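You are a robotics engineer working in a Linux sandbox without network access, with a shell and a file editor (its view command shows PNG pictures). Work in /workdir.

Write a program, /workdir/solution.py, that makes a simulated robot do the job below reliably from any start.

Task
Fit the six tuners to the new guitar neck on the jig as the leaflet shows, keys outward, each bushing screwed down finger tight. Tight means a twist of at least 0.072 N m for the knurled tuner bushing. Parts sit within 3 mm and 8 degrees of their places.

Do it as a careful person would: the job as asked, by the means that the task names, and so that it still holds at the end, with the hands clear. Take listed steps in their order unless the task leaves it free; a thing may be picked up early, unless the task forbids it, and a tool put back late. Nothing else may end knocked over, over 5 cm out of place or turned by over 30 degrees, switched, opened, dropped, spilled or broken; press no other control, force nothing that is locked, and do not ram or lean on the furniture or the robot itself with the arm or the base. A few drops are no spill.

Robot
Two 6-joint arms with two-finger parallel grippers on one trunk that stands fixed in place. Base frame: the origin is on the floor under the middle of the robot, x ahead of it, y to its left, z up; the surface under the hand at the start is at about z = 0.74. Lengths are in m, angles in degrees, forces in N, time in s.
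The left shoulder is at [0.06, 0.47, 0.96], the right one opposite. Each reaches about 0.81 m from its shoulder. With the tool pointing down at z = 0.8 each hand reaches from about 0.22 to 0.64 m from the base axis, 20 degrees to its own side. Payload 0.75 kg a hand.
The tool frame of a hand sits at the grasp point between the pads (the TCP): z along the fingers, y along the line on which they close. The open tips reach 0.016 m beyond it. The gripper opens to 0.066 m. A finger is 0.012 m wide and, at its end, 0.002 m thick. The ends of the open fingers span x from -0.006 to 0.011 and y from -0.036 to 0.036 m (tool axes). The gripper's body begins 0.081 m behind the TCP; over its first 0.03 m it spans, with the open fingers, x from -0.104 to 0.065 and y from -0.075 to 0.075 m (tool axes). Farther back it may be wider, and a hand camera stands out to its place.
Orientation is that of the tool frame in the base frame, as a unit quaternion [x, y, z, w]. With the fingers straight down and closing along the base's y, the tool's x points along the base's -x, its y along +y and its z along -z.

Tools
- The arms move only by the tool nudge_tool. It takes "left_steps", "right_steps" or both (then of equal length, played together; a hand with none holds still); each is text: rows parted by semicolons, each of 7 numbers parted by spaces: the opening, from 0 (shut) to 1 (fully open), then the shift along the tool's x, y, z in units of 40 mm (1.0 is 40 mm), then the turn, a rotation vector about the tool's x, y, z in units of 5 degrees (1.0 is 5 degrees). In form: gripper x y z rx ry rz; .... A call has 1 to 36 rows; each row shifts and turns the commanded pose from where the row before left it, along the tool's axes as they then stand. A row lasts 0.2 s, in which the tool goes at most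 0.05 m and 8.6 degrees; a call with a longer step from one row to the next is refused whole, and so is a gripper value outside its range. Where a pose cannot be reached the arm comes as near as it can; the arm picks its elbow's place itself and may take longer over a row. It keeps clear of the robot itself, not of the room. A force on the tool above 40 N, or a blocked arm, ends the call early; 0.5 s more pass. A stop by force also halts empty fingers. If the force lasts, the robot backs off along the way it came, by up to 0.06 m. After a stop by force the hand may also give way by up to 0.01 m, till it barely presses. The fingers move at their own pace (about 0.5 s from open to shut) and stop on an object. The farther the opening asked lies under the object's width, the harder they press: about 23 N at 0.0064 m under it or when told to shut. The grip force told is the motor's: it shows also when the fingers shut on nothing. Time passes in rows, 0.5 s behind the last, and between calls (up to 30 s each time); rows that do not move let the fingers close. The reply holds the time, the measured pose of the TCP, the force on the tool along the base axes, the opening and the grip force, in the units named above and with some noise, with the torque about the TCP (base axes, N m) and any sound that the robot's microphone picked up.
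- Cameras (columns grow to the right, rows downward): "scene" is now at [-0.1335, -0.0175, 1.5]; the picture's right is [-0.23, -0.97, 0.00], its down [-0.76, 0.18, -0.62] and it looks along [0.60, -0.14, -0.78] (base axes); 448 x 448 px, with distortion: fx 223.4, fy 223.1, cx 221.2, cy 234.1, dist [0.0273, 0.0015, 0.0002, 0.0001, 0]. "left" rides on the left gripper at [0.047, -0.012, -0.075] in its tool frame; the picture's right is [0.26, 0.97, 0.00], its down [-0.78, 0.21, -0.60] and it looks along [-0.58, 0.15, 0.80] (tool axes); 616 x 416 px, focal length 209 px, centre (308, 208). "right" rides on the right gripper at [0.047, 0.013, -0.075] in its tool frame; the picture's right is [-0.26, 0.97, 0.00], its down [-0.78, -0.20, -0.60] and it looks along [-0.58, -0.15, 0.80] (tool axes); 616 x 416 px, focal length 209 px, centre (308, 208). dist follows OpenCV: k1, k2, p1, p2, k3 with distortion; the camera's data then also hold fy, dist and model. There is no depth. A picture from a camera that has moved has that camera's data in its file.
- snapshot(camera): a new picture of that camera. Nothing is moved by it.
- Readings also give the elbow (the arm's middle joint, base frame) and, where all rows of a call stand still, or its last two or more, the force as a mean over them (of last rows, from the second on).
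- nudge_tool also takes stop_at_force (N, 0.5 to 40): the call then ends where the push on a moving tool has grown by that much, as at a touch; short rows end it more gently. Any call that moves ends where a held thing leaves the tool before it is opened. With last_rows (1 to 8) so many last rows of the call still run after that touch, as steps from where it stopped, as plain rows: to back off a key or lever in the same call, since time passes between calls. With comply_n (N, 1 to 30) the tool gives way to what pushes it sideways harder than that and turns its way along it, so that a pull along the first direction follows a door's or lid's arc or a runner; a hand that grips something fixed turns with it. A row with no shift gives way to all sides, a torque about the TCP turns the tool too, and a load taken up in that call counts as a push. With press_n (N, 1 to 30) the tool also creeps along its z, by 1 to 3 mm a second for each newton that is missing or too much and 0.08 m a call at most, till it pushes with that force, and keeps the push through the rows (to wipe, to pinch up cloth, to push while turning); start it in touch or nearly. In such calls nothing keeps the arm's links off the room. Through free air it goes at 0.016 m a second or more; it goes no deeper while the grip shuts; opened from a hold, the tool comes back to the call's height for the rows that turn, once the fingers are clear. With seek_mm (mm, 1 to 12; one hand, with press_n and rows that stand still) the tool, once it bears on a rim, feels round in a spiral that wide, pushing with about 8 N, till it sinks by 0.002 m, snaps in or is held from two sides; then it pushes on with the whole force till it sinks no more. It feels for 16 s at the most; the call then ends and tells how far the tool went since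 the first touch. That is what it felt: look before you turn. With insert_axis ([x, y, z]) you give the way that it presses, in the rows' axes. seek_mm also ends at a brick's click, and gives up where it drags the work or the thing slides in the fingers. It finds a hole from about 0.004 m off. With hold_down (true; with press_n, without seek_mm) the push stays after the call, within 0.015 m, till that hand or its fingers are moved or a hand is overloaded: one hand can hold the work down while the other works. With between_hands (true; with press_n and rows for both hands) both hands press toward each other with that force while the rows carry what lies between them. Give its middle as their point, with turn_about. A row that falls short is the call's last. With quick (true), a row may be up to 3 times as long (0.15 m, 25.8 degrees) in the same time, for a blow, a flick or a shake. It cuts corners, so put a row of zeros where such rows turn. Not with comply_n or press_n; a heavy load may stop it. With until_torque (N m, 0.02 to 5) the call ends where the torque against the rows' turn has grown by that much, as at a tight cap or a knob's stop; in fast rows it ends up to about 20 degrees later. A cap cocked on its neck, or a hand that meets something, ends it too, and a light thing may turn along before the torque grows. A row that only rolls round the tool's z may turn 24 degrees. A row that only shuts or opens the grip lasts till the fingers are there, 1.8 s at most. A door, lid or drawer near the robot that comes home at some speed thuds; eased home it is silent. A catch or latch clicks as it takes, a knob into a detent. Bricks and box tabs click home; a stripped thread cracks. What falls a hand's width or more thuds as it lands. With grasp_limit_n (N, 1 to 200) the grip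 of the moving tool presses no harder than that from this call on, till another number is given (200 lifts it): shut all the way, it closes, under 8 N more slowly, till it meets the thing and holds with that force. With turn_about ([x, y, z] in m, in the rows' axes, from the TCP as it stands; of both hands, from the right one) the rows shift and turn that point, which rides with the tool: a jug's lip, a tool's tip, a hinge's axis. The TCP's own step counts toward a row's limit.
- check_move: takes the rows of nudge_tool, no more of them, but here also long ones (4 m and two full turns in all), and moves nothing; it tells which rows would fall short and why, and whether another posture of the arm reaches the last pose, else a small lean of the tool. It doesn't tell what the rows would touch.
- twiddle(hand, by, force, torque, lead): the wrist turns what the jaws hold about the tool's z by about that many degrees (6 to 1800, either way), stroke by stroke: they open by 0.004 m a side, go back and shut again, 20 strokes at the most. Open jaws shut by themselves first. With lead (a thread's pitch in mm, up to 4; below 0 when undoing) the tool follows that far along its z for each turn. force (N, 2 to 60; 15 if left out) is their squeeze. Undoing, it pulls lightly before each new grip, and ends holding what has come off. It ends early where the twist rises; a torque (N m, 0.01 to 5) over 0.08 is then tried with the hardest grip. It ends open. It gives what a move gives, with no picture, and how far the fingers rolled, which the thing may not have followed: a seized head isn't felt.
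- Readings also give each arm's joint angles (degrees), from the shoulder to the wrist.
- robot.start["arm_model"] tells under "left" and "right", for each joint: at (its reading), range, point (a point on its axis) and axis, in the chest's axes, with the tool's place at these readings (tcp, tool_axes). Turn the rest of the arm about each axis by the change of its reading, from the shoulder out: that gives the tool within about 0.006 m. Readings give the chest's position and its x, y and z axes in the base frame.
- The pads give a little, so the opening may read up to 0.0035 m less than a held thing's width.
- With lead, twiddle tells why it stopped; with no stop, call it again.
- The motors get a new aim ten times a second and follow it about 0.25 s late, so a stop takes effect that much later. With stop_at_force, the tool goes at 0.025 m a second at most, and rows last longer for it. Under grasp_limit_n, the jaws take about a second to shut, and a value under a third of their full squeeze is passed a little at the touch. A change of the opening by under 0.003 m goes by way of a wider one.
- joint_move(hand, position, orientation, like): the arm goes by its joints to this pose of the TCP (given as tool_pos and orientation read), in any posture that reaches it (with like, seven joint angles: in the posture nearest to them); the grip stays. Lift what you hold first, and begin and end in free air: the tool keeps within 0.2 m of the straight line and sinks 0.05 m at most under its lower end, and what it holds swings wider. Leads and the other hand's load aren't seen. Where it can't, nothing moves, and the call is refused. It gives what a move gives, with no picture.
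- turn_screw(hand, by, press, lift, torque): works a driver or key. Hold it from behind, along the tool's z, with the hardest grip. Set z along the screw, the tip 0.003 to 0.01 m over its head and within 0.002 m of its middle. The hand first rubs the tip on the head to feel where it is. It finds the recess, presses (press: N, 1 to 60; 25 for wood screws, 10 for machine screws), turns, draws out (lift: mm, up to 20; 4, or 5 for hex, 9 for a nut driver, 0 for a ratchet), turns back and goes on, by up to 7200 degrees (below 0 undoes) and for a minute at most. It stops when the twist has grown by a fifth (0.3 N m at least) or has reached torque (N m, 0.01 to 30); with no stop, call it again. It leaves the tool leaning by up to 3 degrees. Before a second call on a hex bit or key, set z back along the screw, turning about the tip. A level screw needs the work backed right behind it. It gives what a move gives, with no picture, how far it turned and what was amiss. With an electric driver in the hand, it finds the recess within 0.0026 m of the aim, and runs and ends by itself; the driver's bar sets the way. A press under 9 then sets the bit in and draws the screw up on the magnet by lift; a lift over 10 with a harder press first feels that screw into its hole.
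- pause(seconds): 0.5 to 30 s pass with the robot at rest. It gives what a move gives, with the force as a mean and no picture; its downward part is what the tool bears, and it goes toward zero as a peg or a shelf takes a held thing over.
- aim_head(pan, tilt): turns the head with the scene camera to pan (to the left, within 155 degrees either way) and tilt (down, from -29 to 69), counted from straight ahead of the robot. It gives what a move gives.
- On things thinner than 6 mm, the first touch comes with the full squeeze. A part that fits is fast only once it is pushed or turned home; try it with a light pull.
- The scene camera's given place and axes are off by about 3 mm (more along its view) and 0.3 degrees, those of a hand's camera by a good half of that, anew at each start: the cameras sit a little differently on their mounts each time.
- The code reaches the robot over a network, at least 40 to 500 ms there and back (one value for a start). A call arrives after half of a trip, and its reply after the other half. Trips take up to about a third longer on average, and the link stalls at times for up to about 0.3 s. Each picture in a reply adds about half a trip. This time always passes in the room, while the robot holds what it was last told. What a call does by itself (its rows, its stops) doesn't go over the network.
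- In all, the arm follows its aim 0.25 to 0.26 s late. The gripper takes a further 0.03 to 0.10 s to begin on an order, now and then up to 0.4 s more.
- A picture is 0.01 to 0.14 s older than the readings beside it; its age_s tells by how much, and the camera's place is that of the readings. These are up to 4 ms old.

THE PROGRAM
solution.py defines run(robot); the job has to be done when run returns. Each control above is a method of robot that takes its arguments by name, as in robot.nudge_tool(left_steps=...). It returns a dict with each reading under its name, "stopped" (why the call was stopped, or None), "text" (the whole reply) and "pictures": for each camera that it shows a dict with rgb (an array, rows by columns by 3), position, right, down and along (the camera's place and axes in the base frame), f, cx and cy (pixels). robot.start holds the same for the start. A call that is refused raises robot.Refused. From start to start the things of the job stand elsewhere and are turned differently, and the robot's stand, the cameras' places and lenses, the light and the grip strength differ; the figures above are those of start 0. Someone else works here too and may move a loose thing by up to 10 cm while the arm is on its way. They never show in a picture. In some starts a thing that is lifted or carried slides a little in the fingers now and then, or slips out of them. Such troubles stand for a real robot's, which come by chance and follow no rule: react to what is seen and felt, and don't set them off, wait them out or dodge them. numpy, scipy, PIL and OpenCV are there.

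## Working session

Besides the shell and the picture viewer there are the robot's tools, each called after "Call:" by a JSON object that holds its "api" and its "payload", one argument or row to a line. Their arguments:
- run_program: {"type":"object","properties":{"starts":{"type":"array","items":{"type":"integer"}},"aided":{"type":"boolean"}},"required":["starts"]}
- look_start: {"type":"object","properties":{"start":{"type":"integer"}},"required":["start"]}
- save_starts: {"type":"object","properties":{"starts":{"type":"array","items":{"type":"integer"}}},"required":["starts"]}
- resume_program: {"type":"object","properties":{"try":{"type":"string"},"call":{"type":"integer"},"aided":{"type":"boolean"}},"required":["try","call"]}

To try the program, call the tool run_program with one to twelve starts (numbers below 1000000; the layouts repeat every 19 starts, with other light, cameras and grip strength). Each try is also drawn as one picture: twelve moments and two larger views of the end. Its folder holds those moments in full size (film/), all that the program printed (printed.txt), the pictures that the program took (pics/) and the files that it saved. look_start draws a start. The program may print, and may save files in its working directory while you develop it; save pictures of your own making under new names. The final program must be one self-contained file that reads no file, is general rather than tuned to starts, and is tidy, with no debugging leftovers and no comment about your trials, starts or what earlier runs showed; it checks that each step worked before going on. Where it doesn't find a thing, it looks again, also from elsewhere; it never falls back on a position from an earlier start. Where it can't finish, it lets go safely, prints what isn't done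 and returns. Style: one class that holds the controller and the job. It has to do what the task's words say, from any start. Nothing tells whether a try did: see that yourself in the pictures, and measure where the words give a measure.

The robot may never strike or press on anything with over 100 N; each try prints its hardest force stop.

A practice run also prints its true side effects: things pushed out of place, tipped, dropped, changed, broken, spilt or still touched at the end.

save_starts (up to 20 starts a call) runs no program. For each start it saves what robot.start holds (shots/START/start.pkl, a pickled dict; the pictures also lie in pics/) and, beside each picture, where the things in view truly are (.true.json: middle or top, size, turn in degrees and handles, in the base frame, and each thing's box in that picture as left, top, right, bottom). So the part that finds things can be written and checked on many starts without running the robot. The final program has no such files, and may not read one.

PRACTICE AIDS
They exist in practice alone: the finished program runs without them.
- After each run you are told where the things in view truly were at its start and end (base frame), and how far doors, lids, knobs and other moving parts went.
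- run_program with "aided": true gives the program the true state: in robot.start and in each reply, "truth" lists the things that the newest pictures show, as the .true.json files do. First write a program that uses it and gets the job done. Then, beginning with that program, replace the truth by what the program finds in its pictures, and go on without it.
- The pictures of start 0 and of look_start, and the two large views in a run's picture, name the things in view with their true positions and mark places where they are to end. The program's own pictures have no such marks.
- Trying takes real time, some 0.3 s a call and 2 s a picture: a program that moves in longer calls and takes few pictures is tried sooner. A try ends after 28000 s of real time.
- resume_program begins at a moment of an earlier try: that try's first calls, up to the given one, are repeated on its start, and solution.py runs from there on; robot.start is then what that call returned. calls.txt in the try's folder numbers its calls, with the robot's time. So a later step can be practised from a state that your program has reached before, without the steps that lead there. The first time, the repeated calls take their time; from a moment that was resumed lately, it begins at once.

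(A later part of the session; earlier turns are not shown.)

```bash
cd /workdir; cat src/c_vision.py src/f_parts.py
```

```text
# ---------------------------------------------------------------- pictures

TEMPLATE_PITCH, TEMPLATE_SIZE = dict(tuner=2 * MM, bushing=1 * MM), 44


def make_view(picture):
    """A picture with its camera's data and an empty mask of what is hidden in it."""
    axes = np.array([picture["right"], picture["down"], picture["along"]], float).T
    left, _, right = np.linalg.svd(axes)
    image = np.asarray(picture["rgb"], np.float32)
    return Record(image=image, pose=frame(left @ right, picture["position"]),
                  focal=picture["f"], centre=np.array([picture["cx"], picture["cy"]]) - 0.5,
                  hidden=np.zeros(image.shape[:2], np.uint8))


def project(view, points):
    local = (points - view.pose[:3, 3]) @ view.pose[:3, :3]
    return local[..., :2] * (view.focal / np.maximum(local[..., 2:], 1e-3)) + view.centre


def pixel_indices(view, poses, points):
    """Where the points of a shape fall in the flattened picture, for each of many poses."""
    lens = np.array([[view.focal, 0, view.centre[0] + 0.5, 0], [0, view.focal, view.centre[1] + 0.5, 0], [0, 0, 1, 0]])
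    matrices = (lens @ inverse(view.pose) @ poses).astype(np.float32).swapaxes(0, 1)
    column, row, depth = matrices @ np.c_[points, np.ones(len(points))].T.astype(np.float32)
    scale, (height, width) = 1 / np.maximum(depth, 1e-3), view.hidden.shape
    return np.clip(row * scale, 0, height - 1).astype(np.int32) * width + np.clip(column * scale, 0, width - 1).astype(np.int32)


def rays(view, pixels):
    flat = (np.asarray(pixels, float) - view.centre) / view.focal
    return np.concatenate([flat, np.ones(flat.shape[:-1] + (1,))], -1) @ view.pose[:3, :3].T


def on_level(view, pixels, height):
    """The points at a height that show at these pixels."""
    ray = rays(view, pixels)
    return view.pose[:3, 3] + ray * ((height - view.pose[2, 3]) / np.minimum(ray[..., 2], -1e-3))[..., None]


def sample(image, pixels):
    """The image's values at a two-dimensional array of pixel positions."""
    return cv2.remap(image, np.clip(pixels, -9, 9999).astype(np.float32), None, cv2.INTER_LINEAR,
                     borderMode=cv2.BORDER_REPLICATE)


def shows(view, pixels, hidden=None):
    hidden = view.hidden if hidden is None else hidden
    height, width = hidden.shape
    column, row = np.moveaxis(np.clip(pixels, 0, (width - 1, height - 1)).round().astype(int), -1, 0)
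    return (column > 1) & (column < width - 2) & (row > 1) & (row < height - 2) & (hidden[row, column] == 0)


def paint(canvas, view, blocks, pose, value=None, grow=0):
    """Fills the pixels that blocks cover, with a value or with their material."""
    eye, along = view.pose[:3, 3], view.pose[:3, 2]
    for item in blocks:
        corners = carry(pose, item.corners)
        depth = (corners - eye) @ along - 5 * MM
        if depth.min() < 0:
            near, far = lattice(np.flatnonzero(depth < 0), np.flatnonzero(depth >= 0)).T
            share = (depth[far] / (depth[far] - depth[near]))[:, None]
            corners = np.vstack([corners[depth >= 0], corners[far] + share * (corners[near] - corners[far])])
        if len(corners):
            hull = cv2.convexHull((project(view, corners) * 8).astype(np.int32))
            colour = int(item.stuff if value is None else value)
            cv2.fillConvexPoly(canvas, hull, colour, shift=3)
            if grow:
                cv2.polylines(canvas, [hull], True, colour, 2 * grow, shift=3)


def tones(image):
    """Log of red to green, of blue to green, and of brightness."""
    red, green, blue = np.moveaxis(np.log(image + 6), -1, 0)
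    return np.stack([red - green, blue - green, green], -1)


def find_edges(view, edges, pose, reach, hidden=None):
    """Seeks a shape's edges in a picture, up to a number of pixels from where a pose puts them.

    Gives for each edge point its place, how its pixel moves with it, how far off the
    edge was found, and how distinct that edge is.
    """
    points = carry(pose, edges.points)
    pixels = project(view, points)
    seen = shows(view, pixels, hidden)
    edges, points, pixels = some(edges, seen), points[seen], pixels[seen]
    if not len(points):
        return Record(points=points, rates=points, misses=np.zeros(0), strength=np.zeros(0), stuff=edges.stuff)
    moves = (project(view, points[:, None] + 1e-5 * np.eye(3)) - pixels[:, None]) / 1e-5
    along = unit(np.einsum("nk,nkp->np", edges.tangents @ pose[:3, :3].T, moves))
    across = along[:, ::-1] * (-1, 1)
    rates = np.einsum("nkp,np->nk", moves, across)
    flip = np.sign((rates * (edges.outward @ pose[:3, :3].T)).sum(1))[:, None]
    across, rates = across * flip, rates * flip
    offsets = np.arange(-reach - 1, reach + 1.01, 0.5)
    line = pixels[:, None] + offsets[:, None] * across[:, None]
    profile = sum(sample(view.image, line + k * along[:, None]) for k in (-0.8, 0, 0.8)) / 3
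    fall = profile[:, :-2] - profile[:, 2:]
    level = profile[:, 1:-1] + 12
    brighter = (fall / level).mean(2, keepdims=True)
    colour = np.linalg.norm(fall - brighter * level, axis=2) * 2
    change = np.hypot(fall.mean(2), colour)
    blend = CONTRAST[edges.stuff] * edges.border[:, None]
    change = np.where(blend.any(1)[:, None], np.einsum("nlc,nc->nl", fall, blend), change)
    offsets, inner = offsets[2:-2], change[:, 1:-1]
    peaks = (inner >= change[:, :-2]) & (inner >= change[:, 2:]) & (inner > 0)
    contrast = inner / np.sqrt(level[:, 1:-1].mean(2) * 100)
    best = np.where(peaks, np.sqrt(abs(contrast)) * np.exp(-0.5 * (offsets / reach) ** 2), 0).argmax(1)
    each = np.arange(len(best))
    before, peak, after = (change[each, best + k] for k in range(3))
    between = 0.25 * (before - after) / np.minimum(before - 2 * peak + after, -1e-6)
    return Record(points=points, rates=rates, misses=offsets[best] + np.clip(between, -0.25, 0.25),
                  strength=np.clip(contrast[each, best] * peaks[each, best] / 0.08 - 0.25, 0, 1), stuff=edges.stuff)


def edge_rows(found, pivot):
    """How the found edges' pixels move with a step of the shape about a pivot."""
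    return np.hstack([found.rates, np.cross(found.points - pivot, found.rates)])


def edge_weights(found, reach, worth=50):
    """Weights that favour distinct, near edges and count them as so many separate ones at most."""
    weights = found.strength / (1 + (found.misses / max(reach / 3, 0.45)) ** 2) ** 2
    return weights * min(1, worth / max(weights.sum(), 1)) / max(0.35, reach / 6) ** 2


def agreement(found):
    """The share of a shape's edge points that lie on an edge of the picture."""
    return float(np.mean(found.strength * np.exp(-0.5 * (found.misses / 0.7) ** 2))) if len(found.misses) else 0.0


def surface_points(body, generator, count=700):
    """Points over a shape and round it, as seen from above, with their materials."""
    points = generator.uniform(body.corners.min(0) - 0.03, body.corners.max(0) + 0.03, (count, 3)) * (1, 1, 0)
    eye = np.array([0, 0, 100.0])
    first, stuff = cast(body, eye, points)
    points[:, 2] = np.where(np.isfinite(first), (1 - first) * eye[2], body.corners[:, 2].max() / 2)
    for mark in body.patches:
        stuff[(points @ mark.normals[:-2].T < mark.offsets[:-2]).all(1)] = mark.stuff
    return points, stuff


def resemblance(shades, stuff):
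    """How much tones look like a material, be the picture dull or vivid."""
    scale = np.float32((8, 8, 1.8))
    colour, shades = scale * np.float32(COLOURS[stuff]), scale * shades
    vividness = np.clip(shades @ colour / (colour @ colour + 1e-6), 0.6, 1.3)
    return np.exp(-((shades - vividness[..., None] * colour) ** 2 @ np.ones(3, np.float32)))


def likeness(view, grey):
    """For each material, how well each pixel speaks for it; zero where hidden."""
    shades = tones(cv2.GaussianBlur(view.image, (0, 0), 0.8)) - np.float32(grey)
    maps = np.zeros((13,) + view.hidden.shape, np.float32)
    for stuff in (WOOD, FELT, BLACK, ROSEWOOD):
        maps[stuff] = resemblance(shades, stuff) - 0.2
    maps[TABLETOP] = 0.1 - maps.max(0)
    maps[:, view.hidden > 0] = maps[:, [0, -1]] = maps[:, :, [0, -1]] = 0
    return maps.reshape(13, -1)


def edge_maps(view):
    """For eight directions, how much an edge that runs that way stands out at each pixel."""
    shades = tones(cv2.GaussianBlur(view.image, (0, 0), 0.7) + 14) * np.float32((1.5, 1.5, 1))
    across, down = (cv2.Sobel(shades, -1, *order, scale=1 / 8) for order in ((1, 0), (0, 1)))
    wide, high, mixed = (product @ np.ones(3, np.float32) for product in (across ** 2, down ** 2, across * down))
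    strength = np.sqrt(wide + high)
    strength = np.clip(strength / np.maximum(0.04, 0.6 * cv2.dilate(strength, np.ones((5, 5)))) - 0.3, 0, 1) * (view.hidden == 0)
    doubled = np.arctan2(-2 * mixed, high - wide)
    maps = [strength * np.maximum(np.cos(doubled - np.float32(k * np.pi / 4)), 0) ** 2 for k in range(8)]
    maps = np.array([cv2.GaussianBlur(m, (0, 0), 1) - cv2.blur(m, (15, 15)) for m in maps])
    maps[:, [0, -1]] = maps[:, :, [0, -1]] = 0
    return maps.reshape(8, -1)


def edge_directions(view, edges, pose):
    """Which of eight ways a shape's edges run in a picture."""
    run = project(view, carry(pose, edges.points + 1e-5 * edges.tangents)) - project(view, carry(pose, edges.points))
    return (np.arctan2(run[:, 1], run[:, 0]) * 8 / np.pi).round().astype(int) % 8


def hunt(clues, pivot, spread, generator):
    """The step about a pivot, within a covariance, that lays points where the maps of their kinds are highest.

    Each clue is a view, its maps, the kinds of the points and the points.
    """
    root = np.linalg.cholesky(spread + 1e-12 * np.eye(6))

    def scores(draws):
        steps = draws @ root.T
        poses = frame(turn(steps[:, 3:]), pivot + steps[:, :3])
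        return sum(maps[kinds, pixel_indices(view, poses, points - pivot)].mean(1) - 0.001 * (draws ** 2).sum(1)
                   for view, maps, kinds, points in clues)

    draws = generator.normal(size=(2500, 6)) * 1.2
    for jitter in (0.3, 0.2, 0.12, 0.08, 0.05, 0.03, 0.02, 0.01):
        best = draws[np.argsort(-scores(draws))[:30]]
        pairs = generator.integers(30, size=(3, 500))
        draws = best[pairs[0]] + 0.4 * (best[pairs[1]] - best[pairs[2]]) + generator.normal(size=(500, 6)) * jitter
        draws = np.vstack([best, draws])
    return root @ best[0]


def fit_shape(views, body, pose, spread, reaches, step=np.zeros(6)):
    """A shape's pose from its edges in some views and from a prior with this covariance, and its fit."""
    for reach in reaches:
        now, information, pull, fits = stepped(pose, step), np.zeros((6, 6)), np.zeros(6), []
        for view in views:
            found = find_edges(view, outline(body, carry(inverse(now), view.pose[:3, 3])), now, reach, view.cover)
            rows = edge_rows(found, now[:3, 3])
            weighted = rows.T * edge_weights(found, reach)
            information, pull, fits = information + weighted @ rows, pull + weighted @ found.misses, fits + [agreement(found)]
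        step = spread @ np.linalg.solve(np.eye(6) + information @ spread, pull + information @ step)
    return stepped(pose, step), np.mean(fits)


def looseness(shifts, twists, axes=np.eye(3), pivot=np.zeros(3)):
    """The covariance of a pose that may shift along three axes and twist about them at a pivot beside it."""
    root = lever(-pivot) @ np.kron(np.eye(2), axes) * np.r_[np.multiply(shifts, MM), np.multiply(twists, DEG)]
    return root @ root.T


def sliding(shift, twist):
    """The covariance of a pose that may slide and twist on the table."""
    return looseness((shift, shift, 0), (0, 0, twist))


def oddness(view, points, hidden):
    """How much a grid of points stands out in a view from all that runs straight through it, and how well they show."""
    pixels = project(view, points)
    seen = cv2.erode(shows(view, pixels, hidden).astype(np.uint8), np.ones((3, 3)))
    shades = cv2.GaussianBlur(tones(sample(view.image, pixels) + 14), (0, 0), 0.8) * np.float32((1.5, 1.5, 1))
    lines, unseen = (np.ones((1, 21)), np.ones((21, 1))), 9 * (1 - seen[..., None].astype(np.float32))
    above = shades - np.maximum(*[cv2.morphologyEx(shades + unseen, cv2.MORPH_OPEN, line) for line in lines])
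    below = np.minimum(*[cv2.morphologyEx(shades - unseen, cv2.MORPH_CLOSE, line) for line in lines]) - shades
    odd = np.clip(np.linalg.norm(np.maximum(np.maximum(above, below), 0), axis=2) / 0.4 - 0.2, 0, 1)
    sight = view.pose[:3, 3] - points
    return odd, seen * sight[..., 2] ** 2 / np.linalg.norm(sight, axis=-1) ** 4


def turned_to(view, point, pitch, size):
    """What a view shows round a point, as if the camera looked straight at it, at a pitch per pixel."""
    eye = view.pose[:3, 3]
    along = unit(point - eye)
    right = unit(np.cross(view.pose[:3, 1], along))
    turned = Record(pose=frame(np.c_[right, np.cross(along, right), along], eye),
                    focal=distance(point, eye) / pitch, centre=np.full(2, (size - 1) / 2))
    pixels = project(view, eye + rays(turned, np.indices((size, size)).T))
    turned.image, turned.hidden = sample(view.image, pixels), ~shows(view, pixels, view.cover)
    return turned


@cache
def templates(kind):
    """A part's edges as seen from all sides: its poses about its middle in a camera's axes, and a matrix that scores them."""
    body, pitch, poses, columns = SHAPES[kind], TEMPLATE_PITCH[kind], [], []
    for polar in np.arange(0, 181, 12) * DEG:
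        for heading in np.linspace(0, 2 * np.pi, int(30 * np.sin(polar) * (kind == "tuner")) + 1, endpoint=False):
            rolled = frame(about(2, np.arange(30) * 12 * DEG) @ about(1, polar) @ about(2, heading)) @ frame(origin=-MIDDLE[kind])
            edges = outline(body, carry(inverse(rolled[0]), -0.14 * UP))
            points, run = carry(rolled, edges.points), edges.tangents @ rolled[:, :3, :3].swapaxes(1, 2)
            column, row = (points[..., :2] / (1 + points[..., 2:] / 0.14) / pitch + TEMPLATE_SIZE / 2).astype(int).transpose(2, 0, 1)
            way = (np.arctan2(run[..., 1], run[..., 0]) * 8 / np.pi).round().astype(int) % 8
            poses += list(rolled)
            columns += [np.unique(cell) for cell in (way * TEMPLATE_SIZE + row) * TEMPLATE_SIZE + column]
    counts = np.array([len(cell) for cell in columns])
    weights = np.repeat(counts ** -0.7, counts).astype(np.float32)
    return np.array(poses), csr_matrix((weights, np.concatenate(columns), np.r_[0, counts.cumsum()]), (len(poses), 8 * TEMPLATE_SIZE ** 2))


def guesses(view, kind, point, count):
    """The most likely poses of a part that shows near a point; their distance from the camera is left open."""
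    pitch, size = TEMPLATE_PITCH[kind], TEMPLATE_SIZE + 24
    turned = turned_to(view, point, pitch / 2, 2 * size)
    maps = edge_maps(turned).reshape(8, size, 2, size, 2).max((2, 4))
    patches = np.lib.stride_tricks.sliding_window_view(maps, (25, 25), (1, 2)).reshape(-1, 25 * 25)
    poses, matrix = templates(kind)
    scores = matrix @ patches
    row, column = np.divmod(scores.argmax(1), 25)
    poses = turned.pose @ shifted(poses, np.c_[column - 12, row - 12, np.full(len(row), turned.focal / 2)] * pitch)
    scores = scores.max(1) * (1 + 0.1 * (askew(poses) < 12 * DEG) * (kind == 'bushing') + 0.1 * (tilt(poses) < 12 * DEG) - 0.15 * (tilt(poses) > 135 * DEG) * (kind == 'tuner'))
    marks, chosen = carry(poses, np.array([[0, 0, 0], [0, 0, 0.03], [0.03 * (kind == "tuner"), 0, 0]])), []
    for _ in range(count):
        chosen.append(scores.argmax())
        scores[distance(marks, marks[chosen[-1]]).max(1) < 13 * MM] = -1
    return poses[chosen]

    # ------------------------------------------------------------ the small parts

    def place_of(self, part):
        """Where a part is now, be it loose, held or fitted."""
        for hand, arm in self.arms.items():
            if arm.held is part:
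                return self.tool(hand) @ part.grip
        return part.pose if part.seat is None else self.seat_pose(part.kind, part.seat)

    def seat_pose(self, kind, seat):
        """Where a tuner or a bushing belongs."""
        x, y = POCKETS[seat]
        return self.pose("jig") @ frame(about(2, np.pi * (x < 0)), np.array([x, y, JIG_TOP + SEAT_HEIGHT[kind]]) * MM)

    def neck_seat(self):
        return self.pose("jig") @ frame(origin=np.array([0, POCKETS[0][1], NECK_REST]) * MM)

    def bare(self, part):
        """The blocks of a part that are not under the neck."""
        return SHAPES["post" if self.neck_laid and part.kind == "tuner" else part.kind].blocks

    def screen(self, view, point, part=None):
        """Marks the pixels in which the fingers, or parts other than one, may hide what lies at a point."""
        view.cover, eye = view.hidden.copy(), view.pose[:3, 3]
        for other in self.parts:
            if other is not part and distance(self.place_of(other)[:3, 3], eye) < distance(point, eye) + 0.02:
                paint(view.cover, view, self.bare(other), self.place_of(other), 1, grow=1)

    def clue(self, view, kind, pose):
        """A view with its maps, and the directions and places of the edges that a part shows in it."""
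        edges = outline(SHAPES[kind], carry(inverse(pose), view.pose[:3, 3]))
        return view, self.maps(view), edge_directions(view, edges, pose), carry(pose, edges.points)

    def match_part(self, views, kind, pose, spread, starts=2):
        """The pose of a part, within a covariance, that fits some views best, and its fit."""
        step = hunt([self.clue(view, kind, pose) for view in views], pose[:3, 3], spread, self.generator)
        return max((fit_shape(views, SHAPES[kind], pose, spread, reaches, start)
                    for start, reaches in ((step, (3, 2, 2)), (0 * step, (5, 3, 2, 2)))[:starts]), key=SECOND)

    def range_part(self, views, kind, pose, eye, floor):
        """Slides a pose along the sight line from an eye to where it rests on the floor and suits the views."""
        shifts = np.arange(-30, 31)[:, None] * MM * unit(carry(pose, SHAPES[kind].corners.mean(0)) - eye)
        scores = -0.012 * np.minimum(abs(clearance(kind, shifted(pose, shifts), floor)), 12 * MM) / MM
        for view, maps, ways, points in (self.clue(view, kind, pose) for view in views):
            scores += maps[ways, pixel_indices(view, frame(origin=shifts), points)].mean(1)
        return shifted(pose, shifts[scores.argmax()])

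    def rest_part(self, views, kind, pose, floor):
        """Fits a part that rests on something near a pose, standing flat if it can; gives its pose and its fit."""
        options = [(pose, looseness((2, 2, 2), (4, 4, 4)), 0)]
        if len(views) == 1:
            options.append((pose, looseness((1.5, 1.5, 1), (1, 1, 1)), 0.05))
        if askew(pose) < 22 * DEG:
            options.append((levelled(kind, pose, floor), looseness((2.5, 2.5, 0.5), (0.3, 0.3, 5)), 0.06 if len(views) > 1 else 0.09))
        results = []
        for start, spread, bonus in options:
            pose, fit = self.match_part(views, kind, start, spread)
            if len(views) > 1:
                fit = np.mean([fit_shape([view], SHAPES[kind], pose, looseness([0.6] * 3, [0.5] * 3), (2, 2, 2))[1] for view in views])
            results.append((pose, fit + bonus - misplacement(kind, pose, floor)))
        return max(results, key=SECOND)

    def recognise(self, views, kind, point):
        """The pose of a part near a point that explains some views best, and its fit."""
        floor, tries = self.terrain(parts=False), []
        point = np.r_[point[:2], floor[cells(point + np.c_[ring(12 * MM), np.zeros(16)])].mean() + 9 * MM]
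        for view in views:
            for pose in guesses(view, kind, point, 6):
                pose = self.range_part(views, kind, pose, view.pose[:3, 3], floor)
                pose, fit = self.match_part(views, kind, pose, looseness((2, 2, 2), (6, 6, 6)), 1)
                tries.append((pose, fit - misplacement(kind, pose, floor)))
        return max((self.rest_part(views, kind, pose, floor) for pose, _ in sorted(tries, key=lambda result: -result[1])[:3]),
                   key=SECOND)

    def measure_grip(self, hand, view, doubt):
        """Measures how a part sits in the fingers, which hold its axis between them."""
        part = self.arms[hand].held
        pinch, axis = carry(part.grip, PINCH_POINT[part.kind]), part.grip[:3, 2]
        flat = unit(axis * (1, 0, 1))
        grip = shifted(swung(part.grip, np.cross(axis, flat), pinch), (0, -pinch[1], 0))
        pose = view.tool @ grip
        axes = view.tool[:3, :3] @ np.c_[np.cross((0, 1, 0), flat), (0, 1, 0), flat]
        spread = looseness((doubt, 0.25, doubt), (1, 2.5 * doubt, 2.5 * doubt), axes, pose[:3, :3] @ PINCH_POINT[part.kind])
        view.cover = np.zeros_like(view.hidden)
        paint(view.cover, view, view.fingers.blocks, view.tool, 1, grow=1)
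        pose, fit = self.match_part([view], part.kind, pose, spread)
        if fit > PART_FIT:
            part.grip = inverse(view.tool) @ pose
        return fit
```

```bash
cd /workdir; cat src/g_plan.py; cat dev/harness.py dev/x11.py tools/lg.sh tools/build.py
```

```text
    # ------------------------------------------------------------ planning

    def things(self):
        """The shapes and poses of the landmarks and of the parts."""
        return [(SHAPES[name], self.pose(name)) for name in LANDMARKS] + [(SHAPES[part.kind], self.place_of(part)) for part in self.parts]

    def terrain(self, without=None, parts=True):
        """A map of the heights of all that stands on the table, a millimetre to a cell."""
        things = [(SHAPES[name], self.pose(name)) for name in LANDMARKS] + [(SHAPES["stand"], self.stand)]
        things += [(SHAPES[part.kind], self.place_of(part)) for part in self.parts if parts and part is not without]
        things.append((SHAPES["leaflet"], self.pose("jig")))
        heights = np.full(MAP_SIZE, TABLE, np.float32)
        for corners in sorted((carry(pose, item.corners) for body, pose in things for item in body.blocks),
                              key=lambda corners: corners[:, 2].max()):
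            cv2.fillConvexPoly(heights, cv2.convexHull(np.stack(cells(corners)[::-1], 1)), float(corners[:, 2].max()))
        return cv2.dilate(heights, np.ones((4, 4)))

    def rough_readings(self, hand, tools):
        errors = self.state[SLOTS[hand]]
        return backward(hand, shifted(tools, -errors[FRAME_TERMS][:3])) - errors[:6]

    def strain(self, hand, tools):
        """How awkward tool poses are for an arm; endless where it cannot take them."""
        costs = np.full(tools.shape[:-2], np.inf)
        lean = np.pi - tilt(tools)
        likely = lean < 62 * DEG
        joints = self.rough_readings(hand, tools[likely])
        room = np.minimum(leeway(joints), leeway(self.rough_readings(hand, shifted(tools[likely], 0.05 * UP))))
        awkward = (0.5 * (lean[likely] / (45 * DEG)) ** 2 + np.exp(-room / (4 * DEG))
                   + 2 * np.exp(-(joints[:, 2] - 37 * DEG) / (10 * DEG)) + 0.15 * (joints[:, 5] / np.pi * 2) ** 2
                   + 0.5 * np.maximum(tools[likely][:, 2, 0], 0) + 4 * tools[likely][:, 2, 1] ** 2)
        costs[likely] = np.where((room > 0) & (abs(tools[likely][:, 2, 1]) < 0.45), awkward, np.inf)
        return costs

    def tightness(self, hand, tools, opening, terrain):
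        """How near tool poses bring a hand to the terrain; endless where it would touch."""
        points, margins = hand_points(hand, opening)
        costs = np.zeros(len(tools))
        for first in range(0, len(tools), 200):
            places = carry(tools[first:first + 200], points)
            gaps = (places[..., 2] - terrain[cells(places)] - margins).min(1)
            costs[first:first + 200] = np.where(gaps > -0.3 * MM, 0.7 * np.exp(-abs(gaps) / (3 * MM)), np.inf)
        return costs

    def ease(self, kind, pose, grasps, terrain=None):
        """For each hand and grasp, the cost of its best turn at a part's pose, and which turn that is."""
        tools = pose @ grasps
        costs = np.array([self.strain(hand, tools) for hand in HANDS])
        for hand, row in zip(HANDS, costs):
            able = np.isfinite(row)
            if terrain is not None and able.any():
                row[able] += self.tightness(hand, tools[able], PINCH_WIDTH[kind] + GRIP_MARGIN, terrain)
        return costs.min(2), costs.argmin(2)

    def clear_spots(self, kind, terrain):
        """Level places with room for a part: some in reach of both arms, and some in easy reach of each."""
        uneven = cv2.morphologyEx(terrain, cv2.MORPH_GRADIENT, np.ones((3, 3))) > 0.5 * MM
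        spots = carry(self.pose("jig"), lattice(np.arange(-0.23, 0.1, 0.01), np.arange(0.05, 0.7, 0.01), [0]))
        spots[:, 2], room = terrain[cells(spots)], cv2.distanceTransform(np.uint8(~uneven), cv2.DIST_L2, 5)[cells(spots)] * MM
        fit = (room > STOP_ROOM[kind]) & (spots[:, 2] < TABLE + (JIG_TOP + 1) * MM)
        spots, cramp = spots[fit], 3 * np.maximum(STOP_ROOM[kind] + 20 * MM - room[fit], 0)
        reaches, chosen = np.array([distance(spots[:, :2], SHOULDER[hand][:2]) for hand in HANDS]), []
        for scores, count in ((reaches.max(0), 4), (abs(reaches[0] - 0.43), 2), (abs(reaches[1] - 0.43), 1)):
            apart = (spot for spot in spots[np.argsort(scores + cramp)] if clear_of(spot, chosen, 0.045))
            for spot in islice(apart, count):
                chosen.append(spot)
        return chosen

    def stops(self, part, terrain):
        """Where a part can be left on the way: for each stop its pose at rest, then others from which it drops into that."""
        rests, now = [np.eye(3)], self.place_of(part) if part.pose is None else part.pose
        if tilt(now) > 60 * DEG:
            rests += [now[:3, :3]] + [about(1, 90 * DEG)] * (part.kind == "bushing")
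        stops, spots = [], self.clear_spots(part.kind, terrain)
        for rest in rests:
            slants = [np.eye(3)]
            if tilt(now) > 60 * DEG and part.kind == "tuner" and rest[2, 2] == 1:
                slants += [about(axis, angle * DEG) for axis in (0, 1) for angle in (-20, 20)]
            if part.kind == "bushing" and abs(rest[2, 2]) < 0.01:
                slants += [about(1, angle * DEG) for angle in (-15, 15)]
            turns = np.arange(1 if part.kind == "bushing" and abs(rest[2, 2]) > 0.9 else 24) * 15 * DEG
            poses = grounded(part.kind, frame(about(2, turns)[:, None] @ rest @ np.array(slants)))
            stops += [stop for spot in spots for stop in shifted(poses, spot)]
        return stops

    def route(self, part, goal, holder=None, direct=False):
        """The first leg of the easiest way to bring a part to its goal: hand, grasp, and where to set it down."""
        kind, terrain = part.kind, self.terrain(part)
        grasps = GRASPS[kind].poses
        extra = GRASPS[kind].costs + self.generator.uniform(0, 0.4 * min(self.setbacks, 3), len(grasps))
        if holder:
            own = frame(about(2, np.arange(grasps.shape[1]) * 15 * DEG)) @ inverse(part.grip)
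            grasps, extra = np.vstack([grasps, own[None]]), np.r_[extra, -REGRASP / 2]
            first, turns = np.full((2, len(grasps)), np.inf), np.zeros((2, len(grasps)), int)
            first[HANDS.index(holder), -1], terrain = 0, terrain - 1.5 * MM
        else:
            first, turns = self.ease(kind, part.pose, grasps, terrain)

        def tables(stop, terrain=None):
            costs = np.array([self.ease(kind, pose, grasps, terrain)[0].ravel() for pose in stop])
            return np.minimum(costs[0], costs.min(0) + SLANT), costs[0]

        stops, checked, extra, first = [goal[None]], {0}, np.tile(extra, 2), first.ravel()
        unseen = np.tile(UNSEEN[kind] * np.maximum(grasps[:, 0, 2, 0] - 0.1, 0), 2)
        both = [tables(stops[0], terrain) + unseen]
        if (first + both[0][0] + extra).min() > EASY_ROUTE and not direct:
            stops += self.stops(part, terrain)
            both += [tables(stop) for stop in stops[1:]]
        put, take = np.swapaxes(both, 0, 1)
        while True:
            remaining = np.r_[0, np.full(len(stops) - 1, np.inf)]
            for _ in range(4):
                onward = (put + remaining[:, None]).min(0) + extra
                remaining[1:] = (take[1:] + onward).min(1) + REGRASP
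            if not np.isfinite((first + onward).min()):
                raise Mishap(f"there is no way to take a {kind} to its place")
            lead = np.argmin(first + onward)
            way = [np.argmin(put[:, lead] + remaining)]
            while way[-1] and len(way) < 5:
                way.append(np.argmin(put[:, np.argmin(take[way[-1]] + onward)] + remaining))
            if checked.issuperset(way):
                break
            for stop in set(way) - checked:
                put[stop], take[stop] = tables(stops[stop], terrain)
                checked.add(stop)
        (side, index), stop = divmod(lead, len(grasps)), stops[way[0]]
        costs, there = np.array([self.ease(kind, pose, grasps[index:index + 1], terrain) for pose in stop])[:, :, side, 0].T
        slant = np.argmin(costs + SLANT * (np.arange(len(stop)) > 0))
        return Record(hand=HANDS[side], grasp=grasps[index, turns[side, index]], legs=len(way), rest=stop[0],
                      tool=stop[slant] @ grasps[index, int(there[slant])], cost=(first + onward).min())

    def stroke_arc(self, part):
        """The hand and the tool poses, in a bushing's seat, of the easiest clockwise stroke on it."""
        terrain, seat, choices = self.terrain(part), self.seat_pose("bushing", part.seat), []
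        headings = np.arange(0, -540, -ARC_STEP / DEG) * DEG
        for lean in np.array([0, 12, 22, 30, 37, 43, 48, 53, -12, -22, -30, -37]) * DEG:
            aside = np.full(len(headings), np.clip(lean / (8 * DEG), -3.8, 3.8))
            depth = (2.4 - (5 - abs(aside)) * abs(np.sin(lean))) / np.cos(lean)
            arc = pinch("bushing", headings, lean, aside, depth)
            for hand in HANDS:
                costs = self.strain(hand, seat @ arc)
                able = np.isfinite(costs)
                costs[able] += self.tightness(hand, seat @ arc[able], PINCH_WIDTH["bushing"] + GRIP_MARGIN, terrain)
                for steps in (30, 24, 18, 14, 11, 8, 6, 4, 3, 2):
                    worst = np.lib.stride_tricks.sliding_window_view(costs, steps + 1).max(1)
                    choices.append((worst.min() + 14 / steps, hand, arc[worst.argmin():][:steps + 1]))
        cost, hand, arc = min(choices, key=FIRST)
        if not np.isfinite(cost):
            raise Mishap("there is no room to turn a bushing")
        return hand, arc

    def vantage(self, hands, target, reach, sight, heading):
        """The hand and the tool pose from which a point is best seen from a distance, about along a sight line."""
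        headings, leans, farther = lattice(np.arange(-180, 180, 15) * DEG, np.arange(-30, 61, 10) * DEG, (1, 1.2, 1.45, 1.8)).T
        terrain, choices = np.maximum(self.terrain(), TABLE + 50 * MM), []
        for hand in hands:
            mount = self.arms[hand].mount
            spots = carry(mount, reach * farther[:, None] * unit(np.array([0, -0.55, 1])))
            tools = frame(leaning(headings, leans), target) @ frame(origin=-spots)
            lines = unit(target - carry(tools, mount[:3, 3]))
            costs = self.strain(hand, tools) + 8 * (1 - lines @ unit(sight)) + 3 * (farther - 1) + self.arms[hand].parked
            if heading is not None:
                costs += 2 * (1 - np.cos(headings - heading))
            best = np.argsort(costs)[:400]
            costs = costs[best] + self.tightness(hand, shifted(tools[best], -10 * MM * UP), FULL_OPENING, terrain)
            choices.append((costs.min(), hand, tools[best[costs.argmin()]]))
        cost, hand, tool = min(choices, key=FIRST)
        if not np.isfinite(cost):
            raise Mishap("a place is out of sight")
        return hand, tool

    def look_at(self, target, reach, sight=-UP, hands=HANDS, heading=None):
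        hand, tool = self.vantage(hands, target, reach, sight, heading)
        self.travel(hand, tool, FULL_OPENING)
        view = self.look(hand)
        self.scan(view)
        return view
import os, pickle, time, traceback, copy
np.set_printoptions(precision=2, suppress=True, linewidth=200)
KIND={'machine head tuner':'tuner','knurled tuner bushing':'bushing','tuner jig':'jig','tuner board':'board','new guitar neck':'neck'}
def tpose(t):
    k=KIND[t['name']]; R=about(2,(t['yaw']+90)*DEG); c=np.array(t['centre'],float)
    if k=='tuner': return frame(R,c-R@[.0135,0,0]+[0,0,t['foot_top_z'][0]-c[2]])
    return frame(R,[c[0],c[1],t['foot_top_z'][0]])
def fmt(s): return '(%s | %s)'%(' '.join('%.1f'%(x/MM) for x in s[:3]),' '.join('%.1f'%(x/DEG) for x in s[3:]))
def brief(a):
    if isinstance(a,Record) and hasattr(a,'kind'): return '%s@%s/%.0f'%(a.kind,np.round(a.pose[:3,3]/MM).astype(int),tilt(a.pose)/DEG)
    if isinstance(a,np.ndarray) and a.shape==(4,4): return '%s/%.0f'%(np.round(a[:3,3]/MM).astype(int),180-tilt(a)/DEG)
    if isinstance(a,np.ndarray) and a.shape==(3,): return str(np.round(a/MM,1))
    if isinstance(a,np.ndarray) and a.size>50: return 'map'
    if isinstance(a,Record) and hasattr(a,'legs'): return 'leg(%s n%d c%.1f %s)'%(a.hand,a.legs,a.cost,brief(a.tool))
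    if isinstance(a,Record) and hasattr(a,'image'): return 'view%d'%a.number
    if isinstance(a,(float,np.floating)): return '%.4g'%a
    if isinstance(a,(tuple,list)): return '['+' '.join(map(brief,a[:6]))+']'
    return str(a)[:60]
T0=time.time()
class Spy:
    def __init__(s,robot,dev): s.r=robot; s.dev=dev; s.start=robot.start; s.Refused=robot.Refused
    def __getattr__(s,name):
        def f(**k):
            d=s.dev; d.calls+=1; r=getattr(s.r,name)(**k)
            if 'truth' in r and name=='snapshot': d.truth=r['truth']
            if 't' in r: d.t=r['t']
            if name!='snapshot':
                h='left' if 'left_steps' in k or k.get('hand')=='left' else 'right'
                extra=[l for l in r['text'].split('\n') if not l.startswith(('left','right','chest','t:','head'))]
                extra=[l for l in extra if not l.startswith('stops so')]
                if r['stopped'] or extra: d.note('  !',name,*(extra or [r['stopped']]))
                d.replies.append((d.calls,name,k,{a:b for a,b in r.items() if a not in('pictures','truth','text')}))
            return r
        return f
class Dev(TunerFitter):
    TRACE=()
    def __init__(s,robot):
        s.calls=0; s.t=0; s.views=[]; s.replies=[]; s.truth=robot.start.get('truth'); s.depth=0; s.npic=0; s.folder=os.getcwd()
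        s.logf=open('log.txt','w'); ck=globals().get('RESUME')
        if ck and 't' in robot.start and robot.start['t']>1:
            s.robot,s.reply=Spy(robot,s),robot.start; s.restore('/workdir/runs/'+(ck if isinstance(ck,str) else ck(robot.start['t'],int(s.folder.split('start')[-1].split('_')[0])))+'.pkl')
        else: super().__init__(Spy(robot,s))
    def note(s,*a): print('%4d %4.0f %4.0f'%(s.calls,s.t,time.time()-T0),' '*s.depth,*a,file=s.logf,flush=True)
    def snapshot(s,camera):
        v=super().snapshot(camera); s.npic+=1; v.number=s.npic; s.flush(); s.last=v; return v
    def flush(s):
        v=getattr(s,'last',None)
        if v is not None:
            s.views.append(dict(number=v.number,camera=v.camera,pose=v.pose,tool=getattr(v,'tool',None),focal=v.focal,centre=v.centre,call=s.calls,
                width=s.reply.get(v.camera+'_width'),joints=getattr(v,'joints',None),truth=getattr(v,'truth',None),**getattr(v,'then',{})))
        s.last=None
    def mark(s,v):
        v.truth=s.truth; v.then=dict(marks={n:s.pose(n) for n in s.origins},parts=[(p.kind,s.place_of(p),p.seat) for p in s.parts],agreement=dict(getattr(v,'agreement',{})),
                    held=[i for i,p in enumerate(s.parts) if any(a.held is p for a in s.arms.values())])
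    def order(s,control,**k):
        if getattr(s,'last',None) is not None and not hasattr(s.last,'then'): s.mark(s.last)
        return super().order(control,**k)
    def look(s,camera):
        t=time.process_time(); v=super().look(camera); s.note('look',v.number,camera,' '.join('%s%.2f'%(n[0],a) for n,a in v.agreement.items()),'%.1fs'%(time.process_time()-t)); return v
    def checkpoint(s,tag):
        pickle.dump({k:v for k,v in vars(s).items() if k not in('robot','logf','views','replies','last','folder','npic','reply')},open('ck_%s.pkl'%tag,'wb')); s.note('CHECKPOINT',tag,'call',s.calls)
    def restore(s,path):
        vars(s).update(pickle.load(open(path,'rb'))); s.depth=0
    def finish(s):
        if getattr(s,'last',None) is not None and not hasattr(s.last,'then'): s.mark(s.last)
        s.flush(); pickle.dump(dict(views=s.views,replies=s.replies),open('views.pkl','wb'))
    def true_part(s,kind,near):
        c=[t for t in s.truth or [] if KIND.get(t['name'])==kind]
        return min(c,key=lambda t:distance(t['centre'],near)) if c else None
    def tr(s,part):
        t=s.true_part(part.kind,carry(s.place_of(part),MIDDLE[part.kind])); return '%s yaw %s tilt %s z %s'%(t['centre'],t['yaw'],t['tilt'],t['foot_top_z']) if t else '-'
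    def tn(s):
        t=[t for t in s.truth or [] if t['name']=='new guitar neck']; return '%s yaw %s tilt %s z %s'%(t[0]['centre'],t[0]['yaw'],t[0]['tilt'],t[0]['foot_top_z']) if t else '-'
def traced(name):
    inner=getattr(TunerFitter,name)
    def f(s,*a,**k):
        quiet=name in('arrive','sight','measure_grip','route','grip','recognise','rest_part','seated','watch_neck','stroke','stroke_arc')
        t0=time.process_time()
        if not quiet: s.note(name,*map(brief,a))
        s.depth+=1
        try: r=inner(s,*a,**k)
        except Mishap as e:
            if not hasattr(e,'told'): e.told=1; s.note('MISHAP',name,e)
            raise
        finally: s.depth-=1
        if quiet:
            more=''
            if name=='measure_grip': g=s.arms[a[0]].held; more='pinch %s axis %s'%(brief(carry(g.grip,PINCH_POINT[g.kind])),g.grip[:3,2].round(3)*100)
            if name=='grip': more='width %.1f force %.1f'%(s.reply[a[0]+'_width']/MM,s.reply[a[0]+'_finger_force'])
            if name=='seated': more='fit %.2f '%s.last_seated[1]+fmt(step_to(s.seat_pose(a[0].kind,a[0].seat),s.last_seated[0]))+' truth '+s.tr(a[0])
            if name=='watch_neck': more=str(s.neck_errors(s.neck_seat()).ravel()/MM)+' grip '+fmt(step_to(frame(origin=NECK_BALANCE),inverse(s.arms['right'].held.grip)))+' '+s.tn()
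            if name=='stroke':
                rp,b,e=s.last_stroke; h=a[0]; more='deg %.0f tq %s F %s w %.1f/%.0f start %s end %s'%(r[0]/DEG,rp[h+'_ft_torque'],rp[h+'_force'],rp[h+'_width']/MM,rp[h+'_finger_force'],brief(b[:3,3]-a[1][0][:3,3]),brief(e[:3,3]-a[1][-1][:3,3])); a=a[:1]
            if name=='sight': more=brief(a[1].pose)+' truth '+s.tr(a[1])
            if name=='stroke_arc': more='%d deg, lean %.0f'%(5*len(r[1])-5,180-tilt(r[1][0])/DEG); a=()
            if name=='route': more='%.1fs'%(time.process_time()-t0)
            if name!='rest_part': s.note(name,*map(brief,a),'->',brief(r),more)
        return r
    setattr(Dev,name,f)
for _n in 'arrive sight measure_grip route grip pick release park inspect recognise rest_part seated fit_one insert set_down put_aside lose forget lay_neck screw_down sink watch_neck stroke take_neck carry_neck align_neck sink_neck check_neck find_neck return_neck stroke_arc'.split():
    if hasattr(TunerFitter,_n): traced(_n)
def run(robot):
    d=Dev(robot)
    try: experiment(d)
    except Exception: d.note(traceback.format_exc()); print(traceback.format_exc()[-400:])
    finally: d.finish()
RESUME=lambda t,k:'019_start%d/ck_tuners'%k
def experiment(d):
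    d.patience=3
    while not d.neck_laid: d.attempt(d.lay_neck)
    d.note('NECK',d.neck_errors(d.neck_seat()).ravel()/MM,d.tn()); d.checkpoint('neck')
    while not any(p.kind=='bushing' and p.seat==1 for p in d.parts): d.attempt(d.fit_one,'bushing',1)
    d.checkpoint('bush')
    d.screw_down([p for p in d.parts if p.kind=='bushing' and p.seat==1][0])
#!/bin/bash
# lg.sh run from to [extra grep -v]
awk -v a=$2 -v b=$3 '$1>=a && $1<=b' /workdir/runs/$1/log.txt | grep -v "arrive\|look \|park\| grip \|rest_part\|^ \[\|forget\|no way\| release\| sink ${4:+\|$4}" | sed 's/  */ /g' | cut -c1-170
"""build.py [harness.py]: joins src/*.py into solution.py (and dev/sol.py for offline tests)."""
import glob,sys,os
text=''.join(open(f).read() for f in sorted(glob.glob('/workdir/src/[a-z]_*.py')))
open('/workdir/dev/sol.py','w').write(text)
if len(sys.argv)>1:
    if sys.argv[1]!='final':
        for f in sys.argv[1:]: text+='\n\n'+open(f).read()
    compile(text,'solution.py','exec')
    open('/workdir/solution.py','w').write(text)
print(len(text.split('\n')),'lines')
```

```bash
cd /workdir; grep -n "" runs/021_start39/log.txt | sed 's/  */ /g' | cut -c1-260 | head -130
```

```text
1: 289 500 291 lay_neck
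2: 289 500 291 take_neck
3: 289 500 292 park right
4: 292 504 297 look 1 left f0.95 j0.82 n0.74 0.3s
5: 294 509 301 look 2 right f0.86 b0.93 j0.83 n0.74 0.3s
6: 296 512 302 arrive right [ 398 -370 796]/0 -> [0.6 0.1 0.9] 
7: 296 512 302 sink right 0.013
8: 298 514 303 grip right 0 -> True width 44.2 force 33.3
9: 300 515 306 look 3 right b0.95 j0.83 n0.78 1.0s
10: 301 515 308 look 4 left f0.89 j0.81 n0.86 0.2s
11: 301 515 308 watch_neck 3 -> None [-110.6 -67.85 32.06 -176.36 -63.78 34.72] grip (-0.6 -0.8 1.9 | -127.2 127.3 0.1) [0.4, -0.353, 0.816] yaw -97.0 tilt 1 z [0.798, 0.833]
12: 301 515 308 carry_neck [542 -15 767]/180
13: 303 518 310 look 5 right b0.94 j0.86 n0.82 0.7s
14: 304 518 312 look 6 left f0.89 j0.81 n0.88 0.2s
15: 304 518 312 watch_neck 1.5 -> None [-114.17 -68.29 50.75 -178.45 -64.36 51.73] grip (-0.6 -1.1 1.6 | 127.1 -127.4 0.2) [0.398, -0.354, 0.834] yaw -97.0 tilt 1 z [0.817, 0.85]
16: 306 522 315 look 7 right j0.83 n0.85 0.8s
17: 307 522 317 look 8 left f0.94 n0.75 j0.76 0.6s
18: 307 522 317 watch_neck 1.5 -> None [-0.9 -5.3 44.17 -6.73 -5.26 49.61] grip (-1.3 -1.0 2.1 | -127.2 127.0 0.3) [0.542, -0.288, 0.829] yaw -90.0 tilt 1 z [0.809, 0.848]
19: 307 522 317 align_neck 39 0.0015
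20: 309 525 319 arrive right [ 541 -302 823]/0 -> [-2.5 -0.9 -4.9] 
21: 311 527 321 arrive right [ 541 -302 823]/0 -> [-0.1 -0.1 -0.8] 
22: 312 527 322 look 9 right j0.89 n0.84 0.2s
23: 313 527 323 look 10 left f0.95 n0.73 j0.99 0.3s
24: 313 527 323 watch_neck 1 -> None [-1.14 -0.48 36.8 -0.24 -0.47 38.96] grip (-1.0 -0.6 2.4 | -127.1 126.9 0.5) [0.544, -0.283, 0.82] yaw -90.0 tilt 1 z [0.803, 0.837]
25: 313 527 323 sink_neck 22
26: 313 527 323 sink right 0.01588
27: 315 529 326 look 11 right j0.85 n0.86 0.6s
28: 316 529 327 look 12 left f0.94 n0.71 j0.99 0.3s
29: 316 529 327 watch_neck 1 -> None [-0.79 -0.61 32.71 -0.2 -0.32 14.48] grip (-0.8 -1.0 1.8 | 126.7 -126.4 1.8) [0.545, -0.284, 0.806] yaw -90.0 tilt 2 z [0.783, 0.828]
30: 316 529 327 align_neck 39 0.0015
31: 318 532 329 arrive right [ 542 -301 823]/2 -> [-0.2 -0.2 0.2] 
32: 319 532 331 look 13 right j0.81 n0.82 0.8s
33: 320 532 332 look 14 left f0.95 n0.77 j0.99 0.3s
34: 320 532 332 watch_neck 1 -> None [ 0.41 -0.85 32.21 -1.06 -0.73 43.93] grip (-0.7 -0.8 2.6 | 127.3 -126.9 0.8) [0.545, -0.283, 0.82] yaw -90.0 tilt 2 z [0.797, 0.842]
35: 320 532 332 sink_neck 22
36: 320 532 332 sink right 0.01607
37: 322 534 335 look 15 right j0.78 n0.81 0.8s
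38: 323 534 337 look 16 left f0.95 n0.72 j0.95 0.3s
39: 323 534 337 watch_neck 1 -> None [ 1.16 -0.52 32.42 -0.27 -0.25 15.05] grip (-0.6 -0.9 1.4 | 125.6 -125.4 3.7) [0.546, -0.284, 0.806] yaw -90.0 tilt 2 z [0.783, 0.828]
40: 323 534 337 align_neck 39 0.0015
41: 325 538 340 arrive right [ 542 -301 822]/3 -> [-0.3 1.2 0.1] 
42: 327 540 342 arrive right [ 542 -301 822]/3 -> [-0.3 0.4 -0.5] 
43: 328 540 343 look 17 right j0.92 n0.82 0.6s
44: 329 540 345 look 18 left f0.94 n0.76 j0.99 0.3s
45: 329 540 345 watch_neck 1 -> None [-0.69 -0.39 30.23 0.14 -0.17 45.61] grip (-0.7 -0.8 1.8 | 126.5 -126.2 2.2) [0.545, -0.283, 0.819] yaw -90.0 tilt 2 z [0.795, 0.844]
46: 329 540 345 sink_neck 22
47: 329 540 345 sink right 0.01592
48: 331 542 348 look 19 right j0.83 b0.92 n0.79 0.9s
49: 332 542 350 look 20 left f0.94 n0.74 j0.99 0.2s
50: 332 542 350 watch_neck 1 -> None [-0.4 -0.25 32.74 0.78 0.01 15.74] grip (-0.7 -0.9 0.8 | 124.8 -124.4 5.9) [0.545, -0.283, 0.806] yaw -90.0 tilt 2 z [0.783, 0.829]
51: 332 542 350 align_neck 39 0.0015
52: 334 545 353 arrive right [ 542 -301 822]/5 -> [-0.1 1.2 0.4] 
53: 336 547 355 arrive right [ 542 -301 822]/5 -> [-0.2 0.2 -0.3] 
54: 337 547 357 look 21 right j0.83 n0.79 0.7s
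55: 338 547 359 look 22 left f0.94 n0.76 j0.98 0.2s
56: 338 547 359 watch_neck 1 -> None [-0.74 -0.9 30.11 0.81 -0.69 45.32] grip (-0.9 -0.3 1.6 | 125.5 -125.2 4.2) [0.545, -0.283, 0.819] yaw -90.0 tilt 2 z [0.795, 0.843]
57: 338 547 359 sink_neck 22
58: 338 547 359 sink right 0.01572
59: 340 549 361 look 23 right j0.80 n0.27 0.7s
60: 341 549 364 look 24 left f0.93 j0.99 n0.59 0.7s
61: 342 549 366 look 25 right j0.77 n0.80 0.6s
62: 343 549 367 look 26 left f0.92 n0.71 j0.96 0.3s
63: 343 549 367 watch_neck 1 -> None [-0.17 -0.71 33.2 0.99 -0.36 13.47] grip (-0.5 -0.7 1.6 | 123.6 -123.4 8.0) [0.545, -0.283, 0.805] yaw -90.0 tilt 2 z [0.781, 0.829]
64: 343 549 367 MISHAP lay_neck the neck does not go over the posts
65: 343 549 367 return_neck
66: 347 558 374 arrive right [ 397 -371 794]/7 -> [1.8 1.1 1.2] 
67: 349 560 377 arrive right [ 397 -371 794]/7 -> [1.6 0.2 1.2] 
68: 351 562 378 arrive right [ 397 -371 794]/7 -> [0. 0.6 0.3] 
69: 351 562 378 sink right 0.012
70: 353 565 381 grip right 0.066 -> True width 66.1 force 0.0
71: 354 566 382 find_neck
72: 354 566 382 park left
73: 355 570 385 park right
74: 359 578 393 look 28 right f0.89 n0.84 j0.85 b0.99 0.6s
75: 361 582 398 look 29 right f0.90 j0.75 n0.77 b1.00 1.1s
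76: 363 587 403 look 30 right f0.96 n0.74 j0.99 0.7s
77: 363 587 403 lay_neck
78: 363 587 403 take_neck
79: 363 587 403 park right
80: 366 594 408 look 31 left f0.96 j0.84 n0.89 0.3s
81: 368 598 412 look 32 right f0.92 b0.89 j0.88 n0.80 0.3s
82: 370 601 413 arrive right [ 398 -372 795]/0 -> [ 2.1 -1.1 2.2] 
83: 372 603 415 arrive right [ 398 -372 795]/0 -> [-0.3 0.1 0.1] 
84: 372 603 415 sink right 0.013
85: 374 605 416 grip right 0 -> True width 43.8 force 33.1
86: 376 606 419 look 33 right j0.87 b0.94 n0.79 0.7s
87: 377 606 421 look 34 left f0.88 j0.82 n0.88 0.3s
88: 377 606 421 watch_neck 3 -> None [-108.12 -69.54 34.07 -178.11 -64.98 34.55] grip (-0.4 -0.3 -0.2 | -127.3 127.1 -0.2) [0.401, -0.355, 0.816] yaw -98.0 tilt 1 z [0.8, 0.833]
89: 377 606 421 carry_neck [543 -15 767]/180
90: 379 608 424 look 35 right j0.87 b0.93 n0.83 0.8s
91: 380 608 425 look 36 left f0.87 j0.82 n0.90 0.2s
92: 380 608 425 watch_neck 1.5 -> None [-108.24 -68.06 50.8 -179.2 -63.37 52.06] grip (-1.0 -0.5 -0.3 | 127.4 -127.2 0.0) [0.4, -0.353, 0.834] yaw -98.0 tilt 1 z [0.817, 0.85]
93: 382 612 429 look 37 right j0.92 n0.84 0.9s
94: 383 612 431 look 38 left f0.93 n0.71 j0.89 0.3s
95: 383 612 431 watch_neck 1.5 -> None [-1.68 -2.64 45.55 -3.03 -2.62 50.62] grip (-1.3 -0.8 0.7 | -127.3 127.2 0.2) [0.543, -0.29, 0.829] yaw -90.0 tilt 1 z [0.81, 0.848]
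96: 383 612 431 align_neck 39 0.0015
97: 385 616 433 arrive right [ 541 -306 822]/0 -> [-2.4 -0.4 -4.6] 
98: 387 618 435 arrive right [ 541 -306 822]/0 -> [ 0. -0.1 -0.8] 
99: 388 618 436 look 39 right j0.95 n0.81 0.3s
100: 389 618 437 look 40 left f0.95 n0.74 j0.94 0.3s
101: 389 618 437 watch_neck 1 -> None [-0.75 -1.26 37.31 -0.66 -1.25 39.14] grip (-1.0 0.3 0.6 | -127.3 127.0 0.2) [0.544, -0.289, 0.82] yaw -90.0 tilt 0 z [0.803, 0.836]
102: 389 618 437 sink_neck 22
103: 389 618 437 sink right 0.01622
104: 391 619 440 look 41 right j0.87 n0.81 0.7s
105: 392 619 441 look 42 left f0.94 j0.97 n0.74 0.2s
106: 392 619 441 watch_neck 1 -> None [-1.12 -1.28 20.9 -1.32 -1.27 23.58] grip (-0.6 -0.3 -0.1 | -127.2 127.0 0.2) [0.544, -0.289, 0.803] yaw -90.0 tilt 1 z [0.786, 0.82]
107: 392 619 441 align_neck 14 0.001
108: 394 623 444 arrive right [ 542 -305 796]/0 -> [-0.3 -0.2 -0.3] 
109: 395 623 445 look 43 right j0.96 n0.78 0.2s
110: 396 623 446 look 44 left f0.93 j0.95 n0.72 0.3s
111: 396 623 446 watch_neck 1 -> None [ 0.77 -0.7 12.79 -0.49 -0.7 14.06] grip (-1.0 0.3 0.2 | -127.3 126.9 0.4) [0.545, -0.288, 0.795] yaw -90.0 tilt 0 z [0.778, 0.811]
112: 398 626 449 arrive right [ 541 -305 796]/0 -> [ 0.5 -0.1 0.2] 
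113: 399 626 451 look 45 right j0.87 n0.78 0.7s
114: 400 626 452 look 46 left f0.93 j0.97 n0.73 0.3s
115: 400 626 452 watch_neck 1 -> None [-1.64 -0. 13.45 1.87 0.01 14.12] grip (-0.7 0.1 0.7 | -127.2 126.9 0.4) [0.545, -0.288, 0.795] yaw -90.0 tilt 0 z [0.779, 0.811]
116: 402 629 455 arrive right [ 542 -305 797]/0 -> [-0.4 -0.7 -1.6] 
117: 404 631 458 arrive right [ 542 -305 797]/0 -> [-0.7 0.3 0.4] 
118: 405 631 459 look 47 right j0.89 n0.76 0.6s
119: 406 631 460 look 48 left f0.92 j0.93 n0.73 0.3s
120: 406 631 460 watch_neck 1 -> None [-1.48 0.31 12.46 0.94 0.33 17.15] grip (-1.0 -0.2 0.2 | -127.1 126.7 0.9) [0.545, -0.287, 0.796] yaw -90.0 tilt 1 z [0.777, 0.814]
121: 408 634 463 arrive right [ 541 -305 796]/1 -> [-0.4 0.5 0.3] 
122: 409 634 465 look 49 right j0.86 n0.77 1.1s
123: 410 634 467 look 50 left f0.92 j0.96 n0.71 0.2s
124: 410 634 467 watch_neck 1 -> None [-1.73 0.17 14.17 0.53 0.17 13.93] grip (-0.9 0.1 0.5 | -127.2 126.7 0.9) [0.544, -0.288, 0.795] yaw -90.0 tilt 0 z [0.779, 0.811]
125: 410 634 467 sink_neck -3
126: 410 634 467 sink right 0.01705
127: 412 637 470 look 51 right j0.92 n0.72 b0.93 0.7s
128: 413 637 472 look 52 left f0.91 j0.99 n0.73 0.2s
129: 413 637 472 watch_neck 1 -> None [-0.15 -0.3 1.36 1.9 -0.29 -0.16] grip (-0.6 -0.7 -0.1 | -127.0 126.7 0.5) [0.546, -0.288, 0.781] yaw -90.0 tilt 0 z [0.767, 0.795]
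130: 414 640 474 grip right 0.066 -> True width 65.9 force 0.0
```

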